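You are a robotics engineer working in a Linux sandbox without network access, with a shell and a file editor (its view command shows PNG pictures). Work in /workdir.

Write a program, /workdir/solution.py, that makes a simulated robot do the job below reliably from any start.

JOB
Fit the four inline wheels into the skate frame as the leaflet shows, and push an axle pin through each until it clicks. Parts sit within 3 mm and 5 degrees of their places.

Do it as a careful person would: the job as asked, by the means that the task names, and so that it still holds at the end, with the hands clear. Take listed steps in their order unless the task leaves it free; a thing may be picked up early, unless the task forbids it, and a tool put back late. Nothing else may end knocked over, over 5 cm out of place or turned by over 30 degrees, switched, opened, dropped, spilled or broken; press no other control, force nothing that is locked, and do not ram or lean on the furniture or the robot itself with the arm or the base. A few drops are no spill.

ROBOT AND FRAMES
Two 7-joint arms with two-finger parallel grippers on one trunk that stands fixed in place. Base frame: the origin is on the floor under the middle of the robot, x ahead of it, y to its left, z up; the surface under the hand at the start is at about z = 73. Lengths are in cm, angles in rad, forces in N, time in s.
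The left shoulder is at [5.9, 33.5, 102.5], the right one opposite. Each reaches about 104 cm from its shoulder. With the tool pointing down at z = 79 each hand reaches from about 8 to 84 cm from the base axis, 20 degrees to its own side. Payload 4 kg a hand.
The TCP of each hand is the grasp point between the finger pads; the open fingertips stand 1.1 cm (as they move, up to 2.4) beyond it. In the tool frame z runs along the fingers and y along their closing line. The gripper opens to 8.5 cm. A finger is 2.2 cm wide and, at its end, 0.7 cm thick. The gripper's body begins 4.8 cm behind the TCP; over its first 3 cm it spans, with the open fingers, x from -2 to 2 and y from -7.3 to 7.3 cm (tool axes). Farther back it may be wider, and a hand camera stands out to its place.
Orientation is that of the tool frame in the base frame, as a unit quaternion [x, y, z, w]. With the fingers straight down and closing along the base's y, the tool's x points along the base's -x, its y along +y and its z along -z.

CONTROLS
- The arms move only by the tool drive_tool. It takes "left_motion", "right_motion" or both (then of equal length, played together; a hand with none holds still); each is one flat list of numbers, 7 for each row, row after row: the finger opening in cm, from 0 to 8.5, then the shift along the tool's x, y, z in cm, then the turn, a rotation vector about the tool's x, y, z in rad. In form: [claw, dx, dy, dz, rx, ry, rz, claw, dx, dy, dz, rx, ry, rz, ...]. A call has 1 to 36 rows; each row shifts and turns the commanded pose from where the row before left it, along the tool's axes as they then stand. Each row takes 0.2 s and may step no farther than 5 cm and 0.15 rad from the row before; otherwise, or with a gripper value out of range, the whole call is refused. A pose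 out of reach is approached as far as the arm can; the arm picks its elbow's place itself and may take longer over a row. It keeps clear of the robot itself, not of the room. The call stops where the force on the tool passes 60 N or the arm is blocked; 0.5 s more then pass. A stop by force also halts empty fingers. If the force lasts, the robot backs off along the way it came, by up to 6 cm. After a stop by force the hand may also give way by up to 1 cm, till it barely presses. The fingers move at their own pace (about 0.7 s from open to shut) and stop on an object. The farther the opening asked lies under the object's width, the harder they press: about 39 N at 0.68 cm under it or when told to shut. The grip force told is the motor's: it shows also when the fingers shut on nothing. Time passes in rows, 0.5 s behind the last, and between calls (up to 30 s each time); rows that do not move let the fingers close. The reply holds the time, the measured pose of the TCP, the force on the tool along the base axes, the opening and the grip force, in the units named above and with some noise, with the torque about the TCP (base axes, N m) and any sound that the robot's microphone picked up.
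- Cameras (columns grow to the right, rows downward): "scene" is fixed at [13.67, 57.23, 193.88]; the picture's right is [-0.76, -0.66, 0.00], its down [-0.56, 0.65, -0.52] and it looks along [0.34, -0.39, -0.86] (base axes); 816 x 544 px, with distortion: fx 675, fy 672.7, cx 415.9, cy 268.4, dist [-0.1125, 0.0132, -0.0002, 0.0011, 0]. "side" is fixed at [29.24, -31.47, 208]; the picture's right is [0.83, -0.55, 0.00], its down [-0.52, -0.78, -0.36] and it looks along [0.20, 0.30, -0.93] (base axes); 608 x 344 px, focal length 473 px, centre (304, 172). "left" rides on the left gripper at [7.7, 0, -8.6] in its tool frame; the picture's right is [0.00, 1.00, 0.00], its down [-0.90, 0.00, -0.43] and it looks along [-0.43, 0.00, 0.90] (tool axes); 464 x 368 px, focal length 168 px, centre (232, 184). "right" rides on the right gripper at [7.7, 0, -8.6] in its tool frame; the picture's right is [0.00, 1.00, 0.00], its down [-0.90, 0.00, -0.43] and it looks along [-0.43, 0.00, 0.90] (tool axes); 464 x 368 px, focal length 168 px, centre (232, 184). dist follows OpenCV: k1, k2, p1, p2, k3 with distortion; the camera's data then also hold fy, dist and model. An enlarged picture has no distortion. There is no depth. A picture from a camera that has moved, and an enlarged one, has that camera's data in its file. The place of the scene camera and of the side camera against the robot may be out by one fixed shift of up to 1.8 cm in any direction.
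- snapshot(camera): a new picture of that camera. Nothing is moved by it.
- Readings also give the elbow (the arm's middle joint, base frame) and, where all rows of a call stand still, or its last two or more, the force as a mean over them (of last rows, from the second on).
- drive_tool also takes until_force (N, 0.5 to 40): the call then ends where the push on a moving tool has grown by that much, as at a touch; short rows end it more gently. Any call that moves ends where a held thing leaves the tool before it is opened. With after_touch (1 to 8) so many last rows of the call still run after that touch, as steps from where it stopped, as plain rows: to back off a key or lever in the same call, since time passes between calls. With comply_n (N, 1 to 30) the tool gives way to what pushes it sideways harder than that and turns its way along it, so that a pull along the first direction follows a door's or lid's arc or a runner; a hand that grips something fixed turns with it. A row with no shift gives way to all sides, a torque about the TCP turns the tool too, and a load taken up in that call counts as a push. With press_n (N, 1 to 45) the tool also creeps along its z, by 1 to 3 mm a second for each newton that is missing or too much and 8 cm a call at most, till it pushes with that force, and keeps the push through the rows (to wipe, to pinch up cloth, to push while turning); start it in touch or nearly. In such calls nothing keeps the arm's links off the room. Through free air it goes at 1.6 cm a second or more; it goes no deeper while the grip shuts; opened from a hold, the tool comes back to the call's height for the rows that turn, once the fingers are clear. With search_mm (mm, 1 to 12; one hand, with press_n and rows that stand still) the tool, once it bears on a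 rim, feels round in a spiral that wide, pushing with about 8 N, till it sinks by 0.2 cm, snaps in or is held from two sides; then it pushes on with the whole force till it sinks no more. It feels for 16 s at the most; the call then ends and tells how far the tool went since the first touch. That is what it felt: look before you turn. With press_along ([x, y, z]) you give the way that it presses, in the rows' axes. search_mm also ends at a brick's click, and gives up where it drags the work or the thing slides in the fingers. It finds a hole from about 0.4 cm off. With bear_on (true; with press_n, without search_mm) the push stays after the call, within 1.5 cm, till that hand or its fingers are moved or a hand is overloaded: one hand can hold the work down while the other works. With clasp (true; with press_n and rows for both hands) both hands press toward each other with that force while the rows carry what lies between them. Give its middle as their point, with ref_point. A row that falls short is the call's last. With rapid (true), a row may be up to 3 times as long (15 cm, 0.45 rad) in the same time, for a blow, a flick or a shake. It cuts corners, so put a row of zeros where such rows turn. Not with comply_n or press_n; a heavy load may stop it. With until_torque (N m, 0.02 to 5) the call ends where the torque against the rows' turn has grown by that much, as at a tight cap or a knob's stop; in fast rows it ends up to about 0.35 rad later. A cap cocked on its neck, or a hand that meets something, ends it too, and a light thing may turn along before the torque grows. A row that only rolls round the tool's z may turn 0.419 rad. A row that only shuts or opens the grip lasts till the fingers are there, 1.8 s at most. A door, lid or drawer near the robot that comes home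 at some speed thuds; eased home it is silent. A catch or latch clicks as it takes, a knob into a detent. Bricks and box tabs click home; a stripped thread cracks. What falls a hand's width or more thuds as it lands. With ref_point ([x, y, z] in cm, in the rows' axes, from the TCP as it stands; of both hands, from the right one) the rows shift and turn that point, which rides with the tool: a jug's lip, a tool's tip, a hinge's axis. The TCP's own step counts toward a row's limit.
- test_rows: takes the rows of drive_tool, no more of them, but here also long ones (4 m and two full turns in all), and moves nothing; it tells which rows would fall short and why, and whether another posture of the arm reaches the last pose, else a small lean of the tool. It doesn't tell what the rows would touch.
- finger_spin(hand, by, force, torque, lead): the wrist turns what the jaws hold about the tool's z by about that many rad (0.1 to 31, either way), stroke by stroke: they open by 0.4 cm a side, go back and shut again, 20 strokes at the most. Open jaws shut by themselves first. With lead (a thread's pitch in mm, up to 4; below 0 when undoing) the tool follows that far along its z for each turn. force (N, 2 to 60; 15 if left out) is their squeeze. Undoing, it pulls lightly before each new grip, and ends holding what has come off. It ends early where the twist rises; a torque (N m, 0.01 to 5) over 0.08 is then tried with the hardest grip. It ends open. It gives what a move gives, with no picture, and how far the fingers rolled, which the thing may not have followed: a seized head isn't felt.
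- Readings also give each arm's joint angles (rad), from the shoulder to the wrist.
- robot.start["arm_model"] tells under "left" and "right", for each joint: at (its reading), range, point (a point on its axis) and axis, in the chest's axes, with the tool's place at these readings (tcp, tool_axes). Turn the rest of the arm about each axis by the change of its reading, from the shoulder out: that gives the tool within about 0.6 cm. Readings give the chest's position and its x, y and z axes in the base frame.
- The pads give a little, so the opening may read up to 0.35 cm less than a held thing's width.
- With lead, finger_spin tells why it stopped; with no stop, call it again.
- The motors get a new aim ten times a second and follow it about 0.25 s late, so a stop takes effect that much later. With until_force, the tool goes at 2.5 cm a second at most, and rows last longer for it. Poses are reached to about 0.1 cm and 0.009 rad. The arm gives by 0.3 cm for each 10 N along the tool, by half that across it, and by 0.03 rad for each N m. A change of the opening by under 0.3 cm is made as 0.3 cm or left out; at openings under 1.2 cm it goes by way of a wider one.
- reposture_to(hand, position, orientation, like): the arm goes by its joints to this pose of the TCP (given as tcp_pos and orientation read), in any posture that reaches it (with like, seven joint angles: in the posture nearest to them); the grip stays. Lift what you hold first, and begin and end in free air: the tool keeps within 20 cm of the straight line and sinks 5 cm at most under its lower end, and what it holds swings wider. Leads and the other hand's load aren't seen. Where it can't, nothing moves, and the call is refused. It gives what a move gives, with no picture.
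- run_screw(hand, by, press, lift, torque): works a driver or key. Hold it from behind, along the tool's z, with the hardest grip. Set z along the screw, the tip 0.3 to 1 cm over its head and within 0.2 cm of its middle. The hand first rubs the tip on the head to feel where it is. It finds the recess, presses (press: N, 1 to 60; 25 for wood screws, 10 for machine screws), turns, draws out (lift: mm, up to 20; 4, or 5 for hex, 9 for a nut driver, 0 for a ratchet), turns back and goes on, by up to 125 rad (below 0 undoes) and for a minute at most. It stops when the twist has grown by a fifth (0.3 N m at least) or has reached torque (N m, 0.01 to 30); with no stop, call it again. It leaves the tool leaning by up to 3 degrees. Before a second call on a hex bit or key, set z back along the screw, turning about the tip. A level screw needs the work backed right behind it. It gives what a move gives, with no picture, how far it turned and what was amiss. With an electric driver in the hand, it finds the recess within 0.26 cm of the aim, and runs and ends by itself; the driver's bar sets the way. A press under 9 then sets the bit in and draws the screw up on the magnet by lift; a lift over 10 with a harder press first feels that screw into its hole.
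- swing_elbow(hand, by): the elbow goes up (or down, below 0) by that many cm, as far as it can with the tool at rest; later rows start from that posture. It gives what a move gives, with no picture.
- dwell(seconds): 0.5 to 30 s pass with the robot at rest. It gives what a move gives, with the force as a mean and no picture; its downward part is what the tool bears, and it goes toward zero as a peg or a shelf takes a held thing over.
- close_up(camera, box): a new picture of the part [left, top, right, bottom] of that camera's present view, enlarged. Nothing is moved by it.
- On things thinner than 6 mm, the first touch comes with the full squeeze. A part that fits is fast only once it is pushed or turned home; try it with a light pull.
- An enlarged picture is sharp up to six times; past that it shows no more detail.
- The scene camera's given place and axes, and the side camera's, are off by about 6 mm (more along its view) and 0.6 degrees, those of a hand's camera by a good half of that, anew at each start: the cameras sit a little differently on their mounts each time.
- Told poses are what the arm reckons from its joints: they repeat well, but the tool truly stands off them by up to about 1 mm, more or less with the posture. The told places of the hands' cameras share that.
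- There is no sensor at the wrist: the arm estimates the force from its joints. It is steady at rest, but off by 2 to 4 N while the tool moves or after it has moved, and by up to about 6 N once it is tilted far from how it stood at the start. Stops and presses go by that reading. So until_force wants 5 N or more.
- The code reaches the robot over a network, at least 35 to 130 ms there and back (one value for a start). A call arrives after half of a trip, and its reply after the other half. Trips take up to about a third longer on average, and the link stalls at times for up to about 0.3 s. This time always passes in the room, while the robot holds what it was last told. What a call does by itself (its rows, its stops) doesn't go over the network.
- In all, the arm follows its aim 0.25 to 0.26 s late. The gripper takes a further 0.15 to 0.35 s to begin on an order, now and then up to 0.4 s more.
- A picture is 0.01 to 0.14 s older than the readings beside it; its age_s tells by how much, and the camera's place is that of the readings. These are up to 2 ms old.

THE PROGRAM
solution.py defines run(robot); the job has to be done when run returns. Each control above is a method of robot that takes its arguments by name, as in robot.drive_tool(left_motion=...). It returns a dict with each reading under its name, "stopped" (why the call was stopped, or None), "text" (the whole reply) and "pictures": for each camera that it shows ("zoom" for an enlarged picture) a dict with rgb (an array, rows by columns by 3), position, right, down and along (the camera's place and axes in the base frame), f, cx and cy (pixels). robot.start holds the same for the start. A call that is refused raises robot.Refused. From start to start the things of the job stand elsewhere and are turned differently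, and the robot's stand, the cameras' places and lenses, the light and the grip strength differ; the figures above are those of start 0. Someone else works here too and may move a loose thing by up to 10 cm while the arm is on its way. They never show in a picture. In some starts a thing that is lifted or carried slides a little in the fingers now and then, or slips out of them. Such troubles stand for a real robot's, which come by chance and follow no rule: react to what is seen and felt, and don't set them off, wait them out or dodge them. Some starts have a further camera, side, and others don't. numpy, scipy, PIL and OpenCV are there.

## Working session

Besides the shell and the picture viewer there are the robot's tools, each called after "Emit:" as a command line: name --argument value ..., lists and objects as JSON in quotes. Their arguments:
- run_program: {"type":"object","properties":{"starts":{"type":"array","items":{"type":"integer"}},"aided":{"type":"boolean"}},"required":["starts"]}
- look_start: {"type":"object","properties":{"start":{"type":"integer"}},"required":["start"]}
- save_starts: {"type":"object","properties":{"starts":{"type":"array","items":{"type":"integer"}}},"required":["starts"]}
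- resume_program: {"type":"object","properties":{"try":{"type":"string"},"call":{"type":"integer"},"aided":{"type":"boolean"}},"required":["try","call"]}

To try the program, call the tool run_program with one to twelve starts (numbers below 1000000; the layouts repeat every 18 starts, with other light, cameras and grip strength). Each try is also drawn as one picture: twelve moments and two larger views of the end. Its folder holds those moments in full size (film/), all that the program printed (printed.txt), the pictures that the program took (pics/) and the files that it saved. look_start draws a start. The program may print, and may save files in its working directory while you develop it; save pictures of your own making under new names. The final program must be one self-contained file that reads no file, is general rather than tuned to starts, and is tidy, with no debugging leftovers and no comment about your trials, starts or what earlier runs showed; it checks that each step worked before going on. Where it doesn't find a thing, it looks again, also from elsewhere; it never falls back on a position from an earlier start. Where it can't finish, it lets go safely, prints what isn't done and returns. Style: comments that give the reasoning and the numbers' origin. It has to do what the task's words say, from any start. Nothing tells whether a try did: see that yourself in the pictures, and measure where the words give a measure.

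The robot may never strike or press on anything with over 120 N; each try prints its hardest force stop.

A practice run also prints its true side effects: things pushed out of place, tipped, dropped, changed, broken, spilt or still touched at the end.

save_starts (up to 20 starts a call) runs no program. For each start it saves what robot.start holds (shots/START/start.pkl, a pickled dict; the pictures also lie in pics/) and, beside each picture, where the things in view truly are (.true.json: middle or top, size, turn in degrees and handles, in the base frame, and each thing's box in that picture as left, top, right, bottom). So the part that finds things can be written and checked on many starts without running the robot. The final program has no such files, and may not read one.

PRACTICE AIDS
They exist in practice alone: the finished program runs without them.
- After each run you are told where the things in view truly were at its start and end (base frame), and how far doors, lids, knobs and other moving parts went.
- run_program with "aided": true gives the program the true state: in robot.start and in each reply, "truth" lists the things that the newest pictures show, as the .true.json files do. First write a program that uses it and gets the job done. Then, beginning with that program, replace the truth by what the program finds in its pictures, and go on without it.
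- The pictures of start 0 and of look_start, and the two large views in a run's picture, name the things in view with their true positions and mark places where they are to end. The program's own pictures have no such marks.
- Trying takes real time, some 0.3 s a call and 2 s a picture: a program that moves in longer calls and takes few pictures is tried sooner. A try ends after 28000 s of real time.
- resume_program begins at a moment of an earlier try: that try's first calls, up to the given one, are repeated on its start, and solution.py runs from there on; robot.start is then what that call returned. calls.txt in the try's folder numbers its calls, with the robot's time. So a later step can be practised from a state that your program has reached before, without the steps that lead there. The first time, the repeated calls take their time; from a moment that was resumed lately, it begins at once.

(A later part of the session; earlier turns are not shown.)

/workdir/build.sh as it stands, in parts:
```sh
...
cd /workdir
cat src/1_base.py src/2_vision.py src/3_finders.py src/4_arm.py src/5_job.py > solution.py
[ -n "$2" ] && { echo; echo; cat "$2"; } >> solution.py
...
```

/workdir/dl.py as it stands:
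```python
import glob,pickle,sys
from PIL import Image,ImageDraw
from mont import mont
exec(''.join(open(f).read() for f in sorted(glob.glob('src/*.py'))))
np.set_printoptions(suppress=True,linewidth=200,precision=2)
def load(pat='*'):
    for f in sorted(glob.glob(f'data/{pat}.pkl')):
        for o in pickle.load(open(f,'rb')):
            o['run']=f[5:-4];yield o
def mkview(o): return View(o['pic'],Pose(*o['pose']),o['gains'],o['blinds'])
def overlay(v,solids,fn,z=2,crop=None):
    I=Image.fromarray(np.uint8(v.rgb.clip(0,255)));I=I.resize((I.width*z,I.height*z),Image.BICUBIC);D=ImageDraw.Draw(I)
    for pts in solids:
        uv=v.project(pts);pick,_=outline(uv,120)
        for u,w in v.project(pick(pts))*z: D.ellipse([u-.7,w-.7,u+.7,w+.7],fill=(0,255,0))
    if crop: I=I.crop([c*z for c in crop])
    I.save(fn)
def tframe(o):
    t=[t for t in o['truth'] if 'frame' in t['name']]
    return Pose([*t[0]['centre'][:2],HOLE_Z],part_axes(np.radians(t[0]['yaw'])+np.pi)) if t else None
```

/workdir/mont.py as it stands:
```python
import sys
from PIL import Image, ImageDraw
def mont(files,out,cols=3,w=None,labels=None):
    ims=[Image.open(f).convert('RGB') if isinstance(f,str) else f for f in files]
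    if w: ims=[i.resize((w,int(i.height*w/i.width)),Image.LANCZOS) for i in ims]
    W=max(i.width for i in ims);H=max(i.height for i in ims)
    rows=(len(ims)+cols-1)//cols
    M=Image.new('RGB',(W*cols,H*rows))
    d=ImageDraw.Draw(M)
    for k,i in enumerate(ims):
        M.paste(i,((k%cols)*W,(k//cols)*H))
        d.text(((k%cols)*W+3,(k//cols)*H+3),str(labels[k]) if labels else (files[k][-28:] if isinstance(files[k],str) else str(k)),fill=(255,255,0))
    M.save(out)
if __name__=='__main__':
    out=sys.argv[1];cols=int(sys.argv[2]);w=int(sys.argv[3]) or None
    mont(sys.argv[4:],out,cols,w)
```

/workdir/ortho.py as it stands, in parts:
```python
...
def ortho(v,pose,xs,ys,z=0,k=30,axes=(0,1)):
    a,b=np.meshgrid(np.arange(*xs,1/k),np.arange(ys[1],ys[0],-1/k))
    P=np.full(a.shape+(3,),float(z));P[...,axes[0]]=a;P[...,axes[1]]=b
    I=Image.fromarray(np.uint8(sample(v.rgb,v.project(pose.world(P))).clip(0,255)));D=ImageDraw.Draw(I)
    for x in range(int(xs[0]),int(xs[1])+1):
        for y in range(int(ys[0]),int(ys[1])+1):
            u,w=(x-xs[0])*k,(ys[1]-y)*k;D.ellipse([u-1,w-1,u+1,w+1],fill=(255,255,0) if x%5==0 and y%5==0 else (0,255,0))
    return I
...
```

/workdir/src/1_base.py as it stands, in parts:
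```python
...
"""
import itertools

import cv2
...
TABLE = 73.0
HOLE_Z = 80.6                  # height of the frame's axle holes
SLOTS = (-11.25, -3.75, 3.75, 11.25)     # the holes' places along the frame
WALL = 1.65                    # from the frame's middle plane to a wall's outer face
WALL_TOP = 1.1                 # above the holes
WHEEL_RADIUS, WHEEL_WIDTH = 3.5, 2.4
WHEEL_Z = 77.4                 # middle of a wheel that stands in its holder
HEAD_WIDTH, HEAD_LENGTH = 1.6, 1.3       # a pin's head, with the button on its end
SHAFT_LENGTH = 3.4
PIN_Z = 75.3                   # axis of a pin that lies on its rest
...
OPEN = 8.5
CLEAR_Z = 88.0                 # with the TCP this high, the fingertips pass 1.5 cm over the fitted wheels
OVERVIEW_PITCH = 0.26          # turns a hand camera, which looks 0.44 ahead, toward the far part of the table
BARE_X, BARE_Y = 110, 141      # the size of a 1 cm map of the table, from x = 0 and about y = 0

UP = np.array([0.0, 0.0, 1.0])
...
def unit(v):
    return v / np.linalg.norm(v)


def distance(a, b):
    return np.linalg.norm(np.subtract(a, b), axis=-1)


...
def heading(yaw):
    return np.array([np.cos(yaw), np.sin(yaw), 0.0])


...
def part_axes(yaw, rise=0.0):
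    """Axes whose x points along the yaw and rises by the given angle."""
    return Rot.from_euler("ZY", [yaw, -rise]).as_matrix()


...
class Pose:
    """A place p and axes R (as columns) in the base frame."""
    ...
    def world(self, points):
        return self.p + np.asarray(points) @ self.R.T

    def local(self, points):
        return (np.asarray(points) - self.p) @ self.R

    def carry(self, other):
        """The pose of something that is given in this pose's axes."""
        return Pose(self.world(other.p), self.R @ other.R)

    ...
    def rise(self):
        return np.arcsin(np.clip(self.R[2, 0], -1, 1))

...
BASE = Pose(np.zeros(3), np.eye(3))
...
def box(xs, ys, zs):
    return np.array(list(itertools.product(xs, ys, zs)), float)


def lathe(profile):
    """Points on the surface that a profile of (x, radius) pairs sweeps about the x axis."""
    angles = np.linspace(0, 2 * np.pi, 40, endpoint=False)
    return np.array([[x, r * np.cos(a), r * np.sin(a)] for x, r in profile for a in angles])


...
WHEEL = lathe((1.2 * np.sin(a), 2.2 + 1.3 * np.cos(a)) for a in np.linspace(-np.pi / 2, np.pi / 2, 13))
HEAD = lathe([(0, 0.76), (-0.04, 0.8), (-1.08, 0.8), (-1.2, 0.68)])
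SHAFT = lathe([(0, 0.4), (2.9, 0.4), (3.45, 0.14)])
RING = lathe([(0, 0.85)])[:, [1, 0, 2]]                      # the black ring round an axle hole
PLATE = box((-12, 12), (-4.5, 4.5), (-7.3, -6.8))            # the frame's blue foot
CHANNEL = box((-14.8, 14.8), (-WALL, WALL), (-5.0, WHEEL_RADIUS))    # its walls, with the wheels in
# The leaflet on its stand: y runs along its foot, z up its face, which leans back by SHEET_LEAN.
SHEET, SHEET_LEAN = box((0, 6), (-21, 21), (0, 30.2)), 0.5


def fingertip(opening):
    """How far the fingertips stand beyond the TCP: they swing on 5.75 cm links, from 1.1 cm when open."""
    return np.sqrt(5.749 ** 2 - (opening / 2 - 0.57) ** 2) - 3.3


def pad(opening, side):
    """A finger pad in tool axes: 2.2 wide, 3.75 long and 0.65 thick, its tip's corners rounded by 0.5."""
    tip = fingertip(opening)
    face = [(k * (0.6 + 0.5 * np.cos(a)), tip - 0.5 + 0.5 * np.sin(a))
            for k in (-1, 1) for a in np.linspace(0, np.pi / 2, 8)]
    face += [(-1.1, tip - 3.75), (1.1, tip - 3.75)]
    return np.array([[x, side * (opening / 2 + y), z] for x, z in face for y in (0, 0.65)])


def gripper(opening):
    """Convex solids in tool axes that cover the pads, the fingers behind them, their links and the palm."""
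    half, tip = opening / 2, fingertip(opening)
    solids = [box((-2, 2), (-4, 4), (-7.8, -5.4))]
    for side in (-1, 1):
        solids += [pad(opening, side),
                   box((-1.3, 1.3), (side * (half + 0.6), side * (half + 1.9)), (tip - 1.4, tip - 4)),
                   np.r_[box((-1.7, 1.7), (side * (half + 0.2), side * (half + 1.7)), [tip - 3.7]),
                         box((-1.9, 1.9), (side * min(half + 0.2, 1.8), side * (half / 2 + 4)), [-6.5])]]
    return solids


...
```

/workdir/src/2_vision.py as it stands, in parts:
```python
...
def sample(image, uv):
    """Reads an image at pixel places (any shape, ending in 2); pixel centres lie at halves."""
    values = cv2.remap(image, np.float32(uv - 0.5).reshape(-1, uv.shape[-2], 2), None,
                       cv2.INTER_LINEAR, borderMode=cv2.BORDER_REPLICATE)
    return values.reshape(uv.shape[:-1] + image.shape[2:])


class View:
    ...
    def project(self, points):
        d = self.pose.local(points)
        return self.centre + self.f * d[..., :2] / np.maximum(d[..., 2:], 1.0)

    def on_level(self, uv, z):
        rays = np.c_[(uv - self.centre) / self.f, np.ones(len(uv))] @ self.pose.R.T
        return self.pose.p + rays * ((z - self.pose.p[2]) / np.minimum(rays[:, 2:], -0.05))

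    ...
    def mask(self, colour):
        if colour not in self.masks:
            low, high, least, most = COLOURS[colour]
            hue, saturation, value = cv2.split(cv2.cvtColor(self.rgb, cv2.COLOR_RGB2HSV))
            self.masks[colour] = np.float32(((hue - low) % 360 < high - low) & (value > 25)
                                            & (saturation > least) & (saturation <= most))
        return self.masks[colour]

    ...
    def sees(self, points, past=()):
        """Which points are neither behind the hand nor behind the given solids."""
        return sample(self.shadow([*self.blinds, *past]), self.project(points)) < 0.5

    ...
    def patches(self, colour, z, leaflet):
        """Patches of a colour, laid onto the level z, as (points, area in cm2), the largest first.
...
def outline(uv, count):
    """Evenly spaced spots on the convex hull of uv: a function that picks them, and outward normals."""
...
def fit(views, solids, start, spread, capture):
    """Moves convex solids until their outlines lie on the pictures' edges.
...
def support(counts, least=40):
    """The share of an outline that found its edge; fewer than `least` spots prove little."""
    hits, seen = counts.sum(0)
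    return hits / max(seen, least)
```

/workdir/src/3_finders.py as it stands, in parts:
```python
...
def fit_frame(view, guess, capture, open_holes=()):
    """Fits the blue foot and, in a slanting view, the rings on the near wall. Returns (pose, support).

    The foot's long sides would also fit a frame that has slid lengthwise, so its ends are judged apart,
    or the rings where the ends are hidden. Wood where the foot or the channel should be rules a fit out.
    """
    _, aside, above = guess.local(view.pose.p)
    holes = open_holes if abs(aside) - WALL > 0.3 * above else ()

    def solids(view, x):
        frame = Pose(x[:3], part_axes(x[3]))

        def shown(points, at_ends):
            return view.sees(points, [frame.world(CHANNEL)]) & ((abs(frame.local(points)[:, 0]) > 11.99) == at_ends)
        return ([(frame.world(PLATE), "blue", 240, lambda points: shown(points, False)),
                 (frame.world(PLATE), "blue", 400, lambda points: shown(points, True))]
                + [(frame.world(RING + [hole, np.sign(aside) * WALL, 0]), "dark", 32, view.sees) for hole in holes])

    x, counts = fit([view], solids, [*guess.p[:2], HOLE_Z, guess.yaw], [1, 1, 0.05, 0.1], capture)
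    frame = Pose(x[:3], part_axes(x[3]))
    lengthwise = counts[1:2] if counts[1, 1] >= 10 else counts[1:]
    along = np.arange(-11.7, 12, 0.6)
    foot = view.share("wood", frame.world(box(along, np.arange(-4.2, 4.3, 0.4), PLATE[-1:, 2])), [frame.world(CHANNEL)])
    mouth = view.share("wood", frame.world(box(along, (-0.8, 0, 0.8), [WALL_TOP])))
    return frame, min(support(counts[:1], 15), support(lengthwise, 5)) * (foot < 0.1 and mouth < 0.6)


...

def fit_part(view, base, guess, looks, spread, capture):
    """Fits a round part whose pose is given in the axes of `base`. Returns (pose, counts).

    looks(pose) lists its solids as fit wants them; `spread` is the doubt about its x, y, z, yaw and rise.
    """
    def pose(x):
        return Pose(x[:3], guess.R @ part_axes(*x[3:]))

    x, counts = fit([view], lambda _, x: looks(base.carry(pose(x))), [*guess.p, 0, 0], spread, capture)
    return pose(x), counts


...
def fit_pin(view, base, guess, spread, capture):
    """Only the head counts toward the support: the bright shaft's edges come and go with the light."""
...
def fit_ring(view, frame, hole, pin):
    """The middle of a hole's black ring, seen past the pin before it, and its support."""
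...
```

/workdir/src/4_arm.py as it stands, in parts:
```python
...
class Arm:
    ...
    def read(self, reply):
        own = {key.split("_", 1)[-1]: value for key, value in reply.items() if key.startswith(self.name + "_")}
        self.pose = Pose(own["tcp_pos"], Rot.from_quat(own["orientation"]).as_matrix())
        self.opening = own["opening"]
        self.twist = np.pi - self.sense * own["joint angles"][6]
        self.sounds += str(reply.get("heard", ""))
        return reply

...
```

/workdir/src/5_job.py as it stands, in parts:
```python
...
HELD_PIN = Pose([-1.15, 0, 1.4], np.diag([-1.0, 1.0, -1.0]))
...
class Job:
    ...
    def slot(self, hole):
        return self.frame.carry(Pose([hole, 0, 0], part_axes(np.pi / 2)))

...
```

View /workdir/v/m.png

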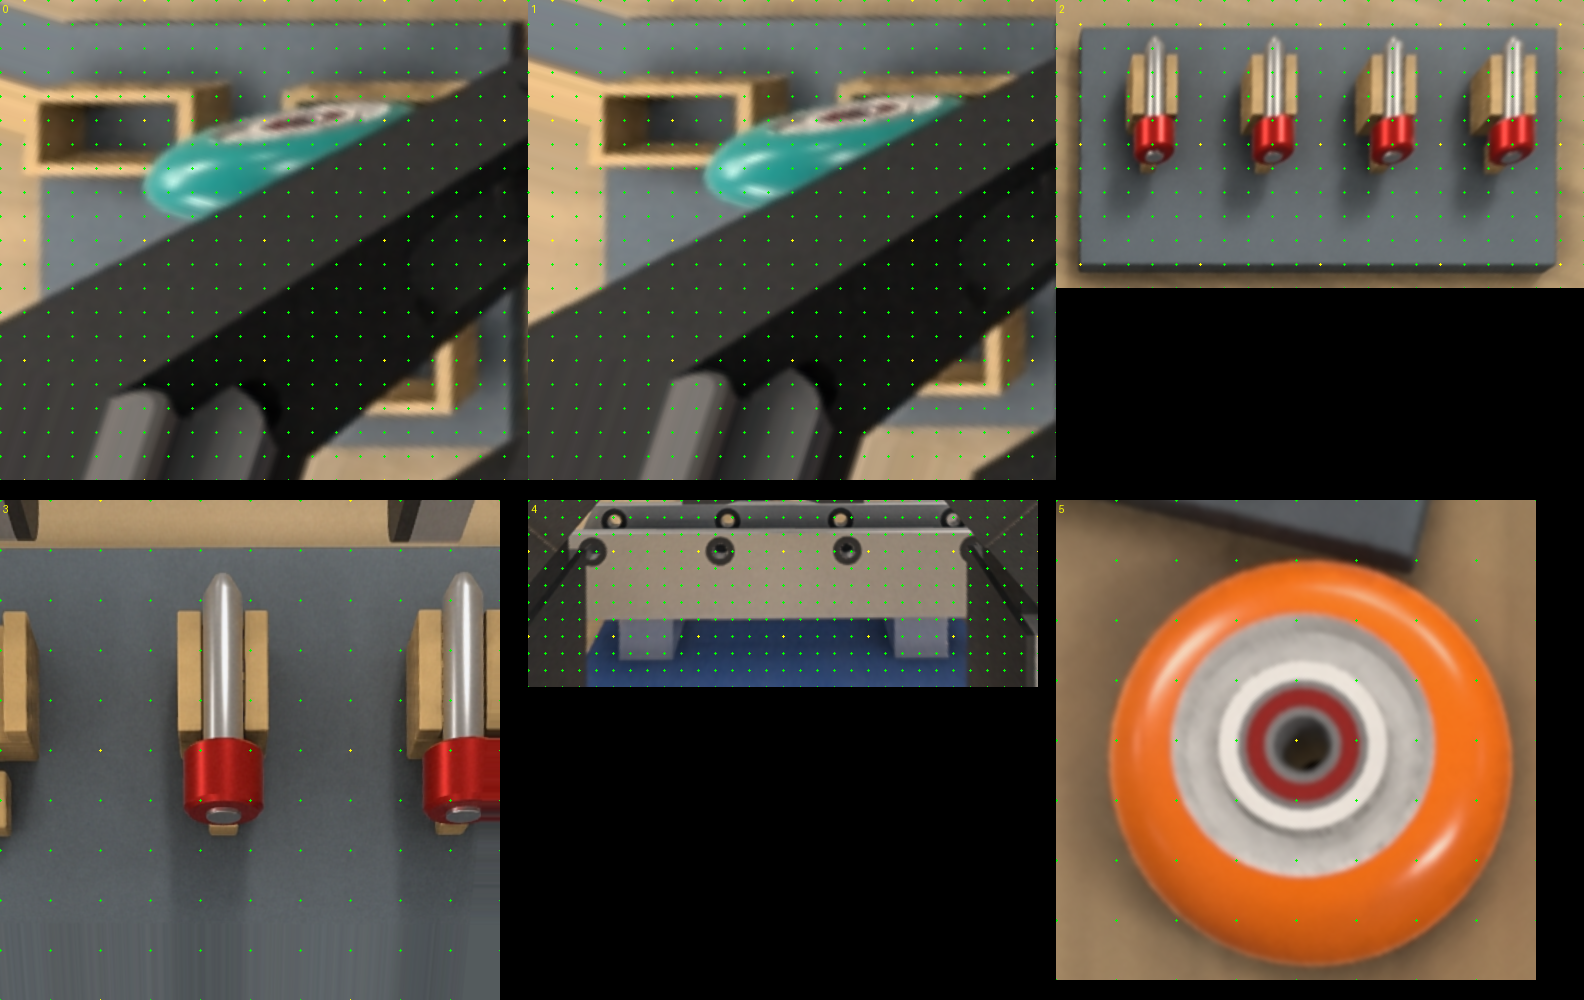

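```bash
cd /workdir
python3 rp.py 4 -p | grep -v "fit_frame" | grep -B7 -A7 "stuck" | cut -c1-175; python3 rp.py 7 | grep -E "calib|fit_pin|fit_ring|gap" | cut -c1-150 | tail -26
```

```text
  #186 fit_pin [ 51.91 -19.06  75.33] [-0.6  1.8] sup 0.86 | err [-0.14  0.13  0.07] 0.4 rise 1.8 tilt 90
  #188 fit_pin [ 51.93 -19.1   75.36] [-0.9  1.8] sup 0.94 | err [-0.12  0.08  0.1 ] 0.1 rise 1.8 tilt 90
  #191 t257.7 right [50.75, -19.12, 76.83] F[0.8, -0.9, 1.5] o3.55 g0.1 rows10 8  
  #195 style [8.] span 68.8 twist 4.13
  #199 fit_pin [-1.19 -0.01  1.59] [179.2  -1.8] sup 0.80 | err [-0.17  0.01 -0.  ] 0.2 rise 1.7 tilt 90
  #199 fit_ring [-0.03  0.15  0.11] sup 1.00
  #202 t272.4 right [58.05, 13.13, 82.43] F[1.5, 2.3, -1.8] o1.59 g35.2 rows8 8 stopped in row 5 (right hand): the force on the tool changed by as much as was asked; the comma
Trouble: the pin stuck at the mouth of its hole.
== mount_pin (3.75,) #204 t275.6
  #206 style [8.] span 68.9 twist 4.12
  #210 fit_pin [-1.19  0.01  1.6 ] [179.7  -0.8] sup 0.73 | err [-0.11  0.02  0.06] -0.0 rise 1.3 tilt 90
  #210 fit_ring [-0.06  0.12  0.12] sup 1.00
  #213 t284.8 right [58.08, 12.55, 82.42] F[-1.3, 1.8, 1.9] o1.59 g34.9 rows8 8 stopped in row 8 (right hand): the force on the tool changed by as much as was asked; the comma
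Trouble: the pin stuck at the mouth of its hole.
== mount_pin (3.75,) #215 t288.2
  #217 style [8.] span 68.9 twist 4.11
  #221 fit_pin [-1.18 -0.01  1.61] [179.1  -0.2] sup 0.84 | err [-0.1  -0.07  0.03] 0.1 rise 0.3 tilt 88
  #221 fit_ring [-0.04  0.14  0.16] sup 1.00
  #223 t296.1 right [58.19, 12.21, 82.41] F[-0.5, 7.8, -2.7] o1.59 g34.3 rows8 8  
  #227 style [0. 4.] span 69.5 twist 5.62
  #229 gap 2.22
  #18 fit_pin [ 54.56 -22.04  75.25] [33.3  0.9] sup 0.90 | err [-0.04  0.07 -0.04] 1.3 rise 0.9 tilt 90
  #18 fit_pin [ 51.99 -17.96  75.26] [33.4  0.7] sup 0.88 | err [-0.1   0.09 -0.03] 1.4 rise 0.7 tilt 90
  #125 fit_pin [ 59.7  -30.29  75.33] [31.4  1.4] sup 0.83 | err [-0.07 -0.12  0.05] -0.6 rise 1.4 tilt 90
  #127 fit_pin [ 59.7  -30.28  75.35] [32.2  1.6] sup 0.89 | err [-0.07 -0.09  0.08] 0.2 rise 1.6 tilt 90
  #137 fit_pin [-1.29  0.01  1.5 ] [179.1  -2.3] sup 0.72 | err [-0.11 -0.07 -0.04] -0.1 rise 2.2 tilt 90
  #137 fit_ring [-0.06  0.06  0.04] sup 1.00
  #146 gap 2.04
  #156 gap 0.01
  #159 fit_pin [ 57.18 -26.23  75.29] [31.5  1.2] sup 0.84 | err [-0.06 -0.06  0.01] -0.5 rise 1.2 tilt 90
  #162 fit_pin [ 57.15 -26.23  75.34] [32.2  1.6] sup 0.88 | err [-0.08 -0.02  0.07] 0.2 rise 1.6 tilt 90
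  #172 fit_pin [-1.22  0.    1.47] [-179.8   -0.8] sup 0.74 | err [-0.11 -0.07  0.11] 0.5 rise 0.7 tilt 89
  #172 fit_ring [-0.   0.1  0.1] sup 1.00
  #181 gap 1.83
  #190 gap 0.01
  #193 fit_pin [ 54.61 -22.19  75.29] [31.5  1.4] sup 0.84 | err [-0.07 -0.12  0.01] -0.5 rise 1.4 tilt 90
  #195 fit_pin [ 54.59 -22.16  75.35] [32.2  1.6] sup 0.93 | err [-0.07 -0.07  0.08] 0.2 rise 1.6 tilt 90
  #205 fit_pin [-1.21 -0.    1.6 ] [179.4  -2.2] sup 0.76 | err [-0.02 -0.07 -0.03] 0.3 rise 2.4 tilt 90
  #205 fit_ring [0.   0.1  0.09] sup 1.00
  #215 gap 2.25
  #224 gap 0.02
  #227 fit_pin [ 52.06 -18.07  75.33] [31.4  1.4] sup 0.86 | err [-0.1  -0.08  0.05] -0.6 rise 1.4 tilt 90
  #230 fit_pin [ 52.07 -18.11  75.34] [32.4  1.5] sup 0.89 | err [-0.11 -0.1   0.07] 0.4 rise 1.5 tilt 90
  #240 fit_pin [-1.16 -0.01  1.52] [179.8  -2.1] sup 0.79 | err [ 0.01 -0.09  0.06] -0.1 rise 2.0 tilt 90
  #240 fit_ring [0.01 0.1  0.06] sup 1.00
  #248 gap 1.82
  #257 gap 0.02
```

```bash
cd /workdir && python3 collect.py runs/021_start7 && cat > tp.py <<'E'
exec(open('dl.py').read())
O=[o for p in('021_start4','021_start7','020_start1') for o in load(p)]
def tpin(o,p):
    t=min([t for t in o['truth'] if t['name']=='axle pin'],key=lambda t:distance(t['centre'],p));return t
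def trial():
    A=[];B=[];C=[]
    for o in O:
        v=None
        if o['who']=='take_pin':
            v=mkview(o);t=tpin(o,o['tool'][0]);y=np.radians(t['yaw']+90)
            g=Pose(np.array(t['centre'])-1.15*heading(y),part_axes(y))
            pin,s=fit_pin(v,BASE,g,[.5,.5,.05,.08,.1],.4);A.append([*g.local(pin.p),np.degrees(pin.rise),s])
        if o['who']=='start_pin':
            v=mkview(o);T=Pose(*o['tool']);h,s=fit_pin(v,T,HELD_PIN,[.3,.03,.3,.02,.1],.5);pin=T.carry(h)
            t=tpin(o,pin.p)
            if t['tilt']==90: B.append([*((pin.world([1.15,0,0])-t['centre'])@pin.R),np.degrees(pin.rise),s])
            F=Pose(*o['frame']);hole=min(SLOTS,key=lambda h:abs(F.local(pin.p)[0]-h));m,s=fit_ring(v,F,hole,pin)
            TF=tframe(o);C.append([*(TF.local(m)-[hole,WALL,0]),s])
    for X in(A,B,C): print('  ',np.mean(X,0),np.std(X,0),len(X))
for prof,r in (([(0,.4),(2.9,.4),(3.45,.14)],.85),([(0,.4),(2.9,.4),(3.5,.17)],.86),([(0,.4),(3.0,.4),(3.55,.2)],.87)):
    SHAFT=lathe(prof);RING=lathe([(0,r)])[:,[1,0,2]];print(prof,r);trial()
E
python3 tp.py
```

```text
runs/021_start7 67
[(0, 0.4), (2.9, 0.4), (3.45, 0.14)] 0.85
   [0.   0.01 0.03 1.69 0.89] [0.03 0.08 0.03 0.36 0.04] 24
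   [ 0.05 -0.01 -0.02  1.89  0.74] [0.06 0.04 0.05 0.27 0.06] 11
   [-0.02  0.15  0.14  1.  ] [0.03 0.08 0.05 0.  ] 15
[(0, 0.4), (2.9, 0.4), (3.5, 0.17)] 0.86
   [ 0.01  0.01 -0.    0.74  0.89] [0.03 0.08 0.03 0.52 0.04] 24
   [ 0.07 -0.01 -0.08  0.73  0.76] [0.06 0.04 0.05 0.26 0.06] 11
   [-0.02  0.04  0.06  1.  ] [0.03 0.08 0.05 0.  ] 15
[(0, 0.4), (3.0, 0.4), (3.55, 0.2)] 0.87
   [ 0.02  0.01 -0.04 -0.51  0.89] [0.03 0.08 0.03 0.55 0.04] 24
   [ 0.08 -0.01 -0.12 -0.26  0.79] [0.06 0.04 0.05 0.24 0.06] 11
   [-0.02 -0.08 -0.03  1.  ] [0.03 0.08 0.05 0.  ] 15
```

```bash
cd /workdir && sed -i '$d' tp.py && sed -i '$d' tp.py && cat >> tp.py <<'E'
RING=lathe([(0,.865)])[:,[1,0,2]]
for k,s in ((1,.4),(.99,.4),(.99,.39),(.98,.39)):
    SHAFT=lathe([(0,s),(2.95,s),(3.53,.18)]);HEAD=lathe([(0, 0.76*k), (-0.04, 0.8*k), (-1.08, 0.8*k), (-1.2, 0.68*k)]);print(k,s);trial()
E
python3 tp.py
```

```text
1 0.4
   [ 0.01  0.01 -0.02  0.17  0.89] [0.03 0.08 0.03 0.54 0.04] 24
   [ 0.07 -0.01 -0.1   0.25  0.78] [0.06 0.04 0.05 0.25 0.06] 11
   [-0.02 -0.02  0.01  1.  ] [0.03 0.08 0.05 0.  ] 15
0.99 0.4
   [-0.02  0.01  0.03 -0.16  0.89] [0.03 0.08 0.03 0.5  0.04] 24
   [ 0.04 -0.01 -0.06  0.02  0.84] [0.06 0.04 0.04 0.25 0.06] 11
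   [-0.02 -0.02  0.01  1.  ] [0.03 0.08 0.05 0.  ] 15
0.99 0.39
   [-0.02  0.    0.04 -0.09  0.89] [0.03 0.08 0.05 1.01 0.04] 24
   [ 0.02 -0.01 -0.04  0.03  0.83] [0.06 0.04 0.05 0.25 0.06] 11
   [-0.02 -0.02  0.01  1.  ] [0.03 0.08 0.05 0.  ] 15
0.98 0.39
   [-0.05  0.    0.08 -0.6   0.88] [0.03 0.08 0.05 1.17 0.04] 24
   [-0.01 -0.01 -0.   -0.22  0.87] [0.06 0.04 0.04 0.25 0.06] 11
   [-0.02 -0.02  0.01  1.  ] [0.03 0.08 0.05 0.  ] 15
```

```bash
cd /workdir && python3 - <<'E'
exec(open('dl.py').read())
o=[o for o in load('021_start6') if o['kind']=='snapshot' and o['hand']=='left'][0]
v=mkview(o);T=Pose(*o['tool']);op=o['opening'];tip=fingertip(op);h=op/2
exec(open('ortho.py').read().split("if __name__")[0].split('\n',1)[1])
P=Pose(T.world([0,h,tip]),T.R)
ims=[ortho(v,P,(-2,5),(-9,1),x,60,(1,2)) for x in (1.1,1.35,1.9)]
mont(ims,'v/m.png',3)
E
```

```text
(no output)
```

View /workdir/v/m.png

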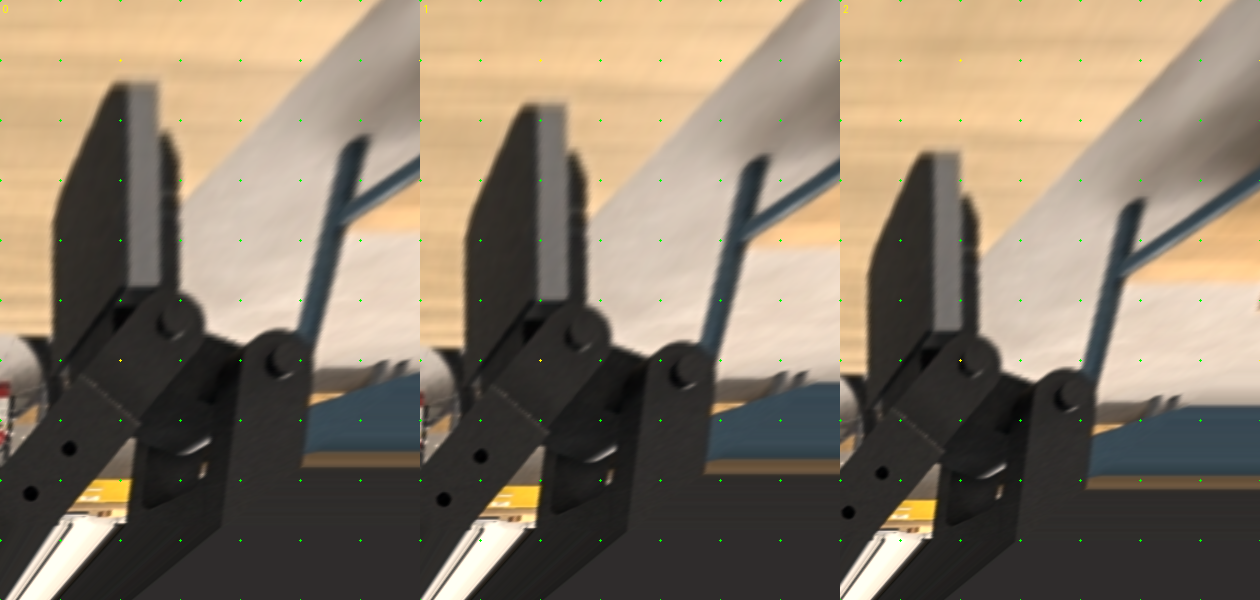

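```bash
cd /workdir && mkdir -p old/v1 && cp src/* old/v1/ && python3 - <<'E'
def sub(f,a,b):
    s=open(f).read(); assert a in s,(f,a); open(f,'w').write(s.replace(a,b,1))
B='src/1_base.py'
sub(B,'import itertools\n','import functools\nimport itertools\nfrom collections import namedtuple\n')
sub(B,'SHAFT_LENGTH = 3.4','SHAFT_LENGTH = 3.5')
sub(B,'''CLEAR_Z = 88.0                 # with the TCP this high, the fingertips pass 1.5 cm over the fitted wheels
''','''CEILING = HOLE_Z + WHEEL_RADIUS + 1.5    # what stays above this passes over all the parts
CLEAR_Z = CEILING + 2.4        # the TCP's height at which the fingertips do
''')
sub(B,'''BARE_X, BARE_Y = 110, 141      # the size of a 1 cm map of the table, from x = 0 and about y = 0
''','')
sub(B,'''HEAD = lathe([(0, 0.76), (-0.04, 0.8), (-1.08, 0.8), (-1.2, 0.68)])
SHAFT = lathe([(0, 0.4), (2.9, 0.4), (3.45, 0.14)])
RING = lathe([(0, 0.85)])[:, [1, 0, 2]]                      # the black ring round an axle hole
PLATE = box((-12, 12), (-4.5, 4.5), (-7.3, -6.8))            # the frame's blue foot
CHANNEL = box((-14.8, 14.8), (-WALL, WALL), (-5.0, WHEEL_RADIUS))    # its walls, with the wheels in
''','''SEAL = lathe([(1.2, 0.95)])                                  # the red ring on a wheel's face
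HEAD = lathe([(0, 0.75), (-0.04, 0.79), (-1.08, 0.79), (-1.2, 0.67)])
SHAFT = lathe([(0, 0.4), (2.95, 0.4), (3.53, 0.18)])
RING = lathe([(0, 0.865)])[:, [1, 0, 2]]                     # the black ring round an axle hole
PLATE = box((-12, 12), (-4.5, 4.5), (-7.3, -6.8))            # the frame's blue foot
WALLS = box((-13.8, 13.8), (-WALL, WALL), (-7.3, WALL_TOP))  # its walls, with the posts under them
CHANNEL = box((-14.8, 14.8), (-WALL, WALL), (-5.0, WHEEL_RADIUS))    # its walls, with the wheels in
# What one loose part stands in, about that part, and the board under four of them, about their middle.
HOLDER, WHEEL_BOARD = box((-1.9, 1.9), (-3.4, 3.4), (-4.4, -2.2)), box((-9, 9), (-10, 10), (-4.4, -3.5))
REST, PIN_BOARD = box((-1.4, 2.6), (-0.9, 0.9), (-2.3, 0.1)), box((-5.2, 4.8), (-10, 10), (-2.3, -1.45))
''')
sub(B,'''SHEET, SHEET_LEAN = box((0, 6), (-21, 21), (0, 30.2)), 0.5
''','''SHEET, SHEET_LEAN = box((0, 6), (-21, 21), (0, 30.2)), 0.5
CUBE = box((-1, 1), (-1, 1), (-1, 1))
TABLE_MAP = box(range(110), range(-70, 71), [TABLE]).reshape(110, 141, 3)


def gaps_to_box(points, pose, shape):
    """How far points lie from a box; below zero inside it."""
    local = pose.local(points)
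    beyond = np.maximum(shape.min(0) - local, local - shape.max(0))
    return np.linalg.norm(beyond.clip(0), axis=-1) + beyond.max(-1).clip(None, 0)


def gaps_to_wheel(points, wheel):
    """The same for a wheel and the room under it, which a finger cannot enter from above."""
    x, y, z = wheel.local(np.maximum(points, [-np.inf, -np.inf, wheel.p[2]])).T
    return np.hypot(x, (np.hypot(y, z) - WHEEL_RADIUS + WHEEL_WIDTH / 2).clip(0)) - WHEEL_WIDTH / 2


def hidden(eye, points, pose, shape):
    """Which points lie in or behind a box, as seen from the eye."""
    start = pose.local(eye)
    ways = pose.local(points) - start + 1e-9
    near, far = np.sort([(shape.min(0) - start) / ways, (shape.max(0) - start) / ways], axis=0)
    return near.max(-1).clip(0) < far.min(-1).clip(None, 1)
''')
sub(B,'''                   box((-1.3, 1.3), (side * (half + 0.6), side * (half + 1.9)), (tip - 1.4, tip - 4)),
                   np.r_[box((-1.7, 1.7), (side * (half + 0.2), side * (half + 1.7)), [tip - 3.7]),
                         box((-1.9, 1.9), (side * min(half + 0.2, 1.8), side * (half / 2 + 4)), [-6.5])]]
    return solids
''','''                   box((-1, 1), (side * (half + 0.6), side * (half + 1.35)), (tip - 0.9, tip - 4)),
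                   np.r_[box((-1.7, 1.7), (side * (half + 0.2), side * (half + 1.4)), [tip - 3.8]),
                         box((-1.4, 1.4), [side * (half + 2.9)], [tip - 4.9]),
                         box((-1.9, 1.9), (side * min(half + 0.2, 1.8), side * (half / 2 + 4.8)), [-6.5])]]
    return solids


@functools.lru_cache(maxsize=None)
def finger_points(opening):
    """The corners of those solids, and points between them, some 0.7 cm apart."""
    solids = gripper(opening)
    halfway = np.concatenate([(solid[:, None] + solid).reshape(-1, 3) / 2 for solid in solids])
    return np.concatenate([*solids, halfway[np.unique(np.round(halfway / 0.7), axis=0, return_index=True)[1]]])
''')

F='src/3_finders.py'
s=open(F).read()
s=s[:s.index('def fit_part(')]+'''def fit_part(views, base, guess, looks, spread, capture):
    """Fits a round part whose pose is given in the axes of `base`. Returns (pose, counts).

    looks(view, pose) lists its solids as fit wants them; `spread` is the doubt about its x, y, z, yaw and rise.
    """
    def pose(x):
        return Pose(x[:3], guess.R @ part_axes(*x[3:]))

    x, counts = fit(views, lambda view, x: looks(view, base.carry(pose(x))), [*guess.p, 0, 0], spread, capture)
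    return pose(x), counts


def near_seal(view, wheel):
    """The seal that faces the camera, and the cosine of the angle under which it is seen."""
    facing = unit(wheel.local(view.pose.p))[0]
    return wheel.world(SEAL * [np.sign(facing), 1, 1]), abs(facing)


def fit_wheel(views, colour, base, guess, spread, capture, frame=None):
    """The tyre's outline gives the wheel's place; seen face on, only its seal tells how it leans."""
    def looks(view, wheel):
        def shown(points):
            return view.sees(points) & (~hidden(view.pose.p, points, frame, WALLS) if frame else True)

        seal, facing = near_seal(view, wheel)
        return [(wheel.world(WHEEL), colour, 160, shown),
                (seal, "red", 40, lambda points: shown(points) & (facing > 0.4))]

    wheel, counts = fit_part(views, base, guess, looks, spread, capture)
    return wheel, support(counts)


def fit_pin(views, base, guess, spread, capture):
    """Only the head counts toward the support: the bright shaft's edges come and go with the light."""
    def looks(view, pin):
        return [(pin.world(HEAD), "red", 90, view.sees),
                (pin.world(SHAFT), "any", 60, lambda points: view.sees(points, [pin.world(HEAD)]))]

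    pin, counts = fit_part(views, base, guess, looks, spread, capture)
    return pin, support(counts[::2])


def fit_ring(view, frame, hole, pin):
    """The middle of a hole's black ring, seen past the pin before it, and its support."""
    def solids(view, x):
        return [(frame.world(RING + x), "dark", 60, lambda points: view.sees(points, [pin.world(SHAFT)]))]

    x, counts = fit([view], solids, [hole, WALL, 0], [0.3, 0.07, 0.1], 0.35)
    return frame.world(x), support(counts, 25)


class Blob:
    """The convex outline of a patch in its picture, and the point of its level that lies behind its middle."""

    def __init__(self, view, points):
        self.view, self.hull = view, cv2.convexHull(np.float32(view.project(points)))
        moments = cv2.moments(self.hull)
        self.area = moments["m00"] + 1e-9
        self.middle = view.on_level(np.array([[moments["m10"], moments["m01"]]]) / self.area, points[0, 2])[0]

    def overlap(self, solid):
        shape = cv2.convexHull(np.float32(self.view.project(solid)))
        common = cv2.intersectConvexConvex(self.hull, shape)[0]
        return common / (self.area + cv2.contourArea(shape) - common)


def find_blobs(view, kind, z, leaflet):
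    """Patches of the size of a wheel of that colour or of a pin's head; the wheels' red seals are left out."""
    if kind != "pin":
        return [Blob(view, points) for points, area in view.patches(kind, z, leaflet) if 5 < area < 90]
    wheels = [blob for colour in ("orange", "teal") for blob in find_blobs(view, colour, z, leaflet)]
    heads = [Blob(view, points) for points, area in view.patches("red", z, leaflet) if 0.6 < area < 6]
    return [head for head in heads if all(distance(head.middle, wheel.middle) > 4.5 for wheel in wheels)]


def find_wheels(view, colour, leaflet):
    """The wheels of a colour that stand in their holders."""
    wheels = []
    for blob in find_blobs(view, colour, WHEEL_Z, leaflet):
        guess = max((Pose(blob.middle, part_axes(yaw)) for yaw in np.arange(0, np.pi, 0.1)),
                    key=lambda wheel: blob.overlap(wheel.world(WHEEL)))
        wheel, share = fit_wheel([view], colour, BASE, guess, [1, 1, 0.05, 0.1, 0.01], 0.8)
        if share > 0.55:
            wheels.append(wheel)
    return wheels


def shaft_yaw(views, head, rise):
    """The way in which a shaft leaves a head: bare steel has more blue in it than board or wood beside it."""
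    yaws = np.arange(0, 2 * np.pi, 0.04)
    strip = box(np.arange(1.6, 3.5, 0.1), np.arange(-0.7, 0.71, 0.1), [0])
    strips = np.array([head + strip @ part_axes(yaw, rise).T for yaw in yaws])
    blue = sum(sample(view.rgb[..., 2].copy(), view.project(strips)) for view in views).reshape(len(yaws), -1, 15)
    ridge = blue[..., 4:11].mean(2) - np.maximum(blue[..., :3].mean(2), blue[..., -3:].mean(2))
    return yaws[ndimage.gaussian_filter1d(np.percentile(ridge, 30, axis=1), 1.5, mode="wrap").argmax()]


def pin_about(head, yaw, rise):
    """The pose of a pin from the middle of its head."""
    return Pose(head + 0.6 * part_axes(yaw, rise)[:, 0], part_axes(yaw, rise))


def find_pins(view, leaflet):
    """The pins that lie on their rests."""
    fits = [fit_pin([view], BASE, pin_about(blob.middle, shaft_yaw([view], blob.middle, 0), 0),
                    [0.5, 0.5, 0.05, 0.05, 0.01], 0.4) for blob in find_blobs(view, "pin", PIN_Z, leaflet)]
    return [pin for pin, share in fits if share > 0.5]


def match_blobs(views, kind, place, leaflet):
    """The patches, one of each view, that show the same thing near a place, and where their rays meet."""
    def meeting(blobs):
        across = [np.eye(3) - np.outer(ray, ray) for ray in (unit(blob.middle - blob.view.pose.p) for blob in blobs)]
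        point = np.linalg.solve(sum(across), sum(a @ blob.middle for a, blob in zip(across, blobs)))
        miss = sum(np.linalg.norm(a @ (point - blob.middle)) for a, blob in zip(across, blobs))
        return 4 * miss + distance(point, place) + 10 * max(0, TABLE - point[2]), blobs, point

    pairs = itertools.product(*(find_blobs(view, kind, place[2], leaflet) for view in views))
    return min(map(meeting, pairs), key=lambda match: match[0], default=(0, None, None))[1:]


def locate_wheel(blobs, middle, colour, frame):
    """A wheel's pose, however it lies, and its support. One in a slot shows too little to be guessed from its outline."""
    def likeness(wheel):
        return sum(blob.overlap(wheel.world(WHEEL)) + 0.2 * blob.view.share("red", near_seal(blob.view, wheel)[0] * 0.8
                                                                            + 0.2 * near_seal(blob.view, wheel)[0].mean(0))
                   for blob in blobs)

    guesses = [Pose(middle, part_axes(yaw, rise)) for rise in np.arange(0, 1.6, 0.26)
               for yaw in np.arange(0, 2 * np.pi, 0.26 / np.cos(rise))]
    guesses = sorted(guesses, key=likeness)[-3:] + [slot(frame, hole) for hole in SLOTS
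                                                    if distance(slot(frame, hole).p, middle) < 5]
    views = [blob.view for blob in blobs]
    return max((fit_wheel(views, colour, BASE, guess, [1, 1, 1, 0.2, 0.2], 1.0, frame) for guess in guesses),
               key=lambda found: found[1])


def locate_pin(blobs, middle):
    """A pin's pose and its support. On a flat surface its shaft dips by 0.14 rad; on an edge, by more or less."""
    views = [blob.view for blob in blobs]
    return max((fit_pin(views, BASE, pin_about(middle, shaft_yaw(views, middle, rise), rise),
                        [0.5, 0.5, 0.5, 0.1, 0.15], 0.4) for rise in (-0.5, -0.14, 0.3)), key=lambda found: found[1])
'''
s=s.replace('''        def shown(points, at_ends):
            return view.sees(points, [frame.world(CHANNEL)]) & ((abs(frame.local(points)[:, 0]) > 11.99) == at_ends)
''','''        def shown(points, at_ends):
            return (view.sees(points, [frame.world(CHANNEL)]) & (sample(tyres, view.project(points)) < 0.5)
                    & ((abs(frame.local(points)[:, 0]) > 11.99) == at_ends))
''').replace('''    holes = open_holes if abs(aside) - WALL > 0.3 * above else ()
''','''    holes = open_holes if abs(aside) - WALL > 0.3 * above else ()
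    tyres = cv2.dilate(view.mask("orange") + view.mask("teal"), np.ones((5, 5)))      # a fallen wheel may hide an edge
''')
open(F,'w').write(s)
sub(B,'''def fingertip(opening):''','''def slot(frame, hole):
    """The pose of a wheel that is seated at that hole."""
    return frame.carry(Pose([hole, 0, 0], part_axes(np.pi / 2)))


def fingertip(opening):''')
E
grep -n "def share" -A8 src/2_vision.py
```

```text
65:    def share(self, colour, points, past=()):
66-        """The share of those points that can be seen at which the picture has that colour."""
67-        uv = self.project(points)
68-        values = sample(self.mask(colour), uv)[self.inside(uv) & self.sees(points, past)]
69-        return values.sum() / max(len(values), 1)
70-
71-    def patches(self, colour, z, leaflet):
72-        """Patches of a colour, laid onto the level z, as (points, area in cm2), the largest first.
73-
```

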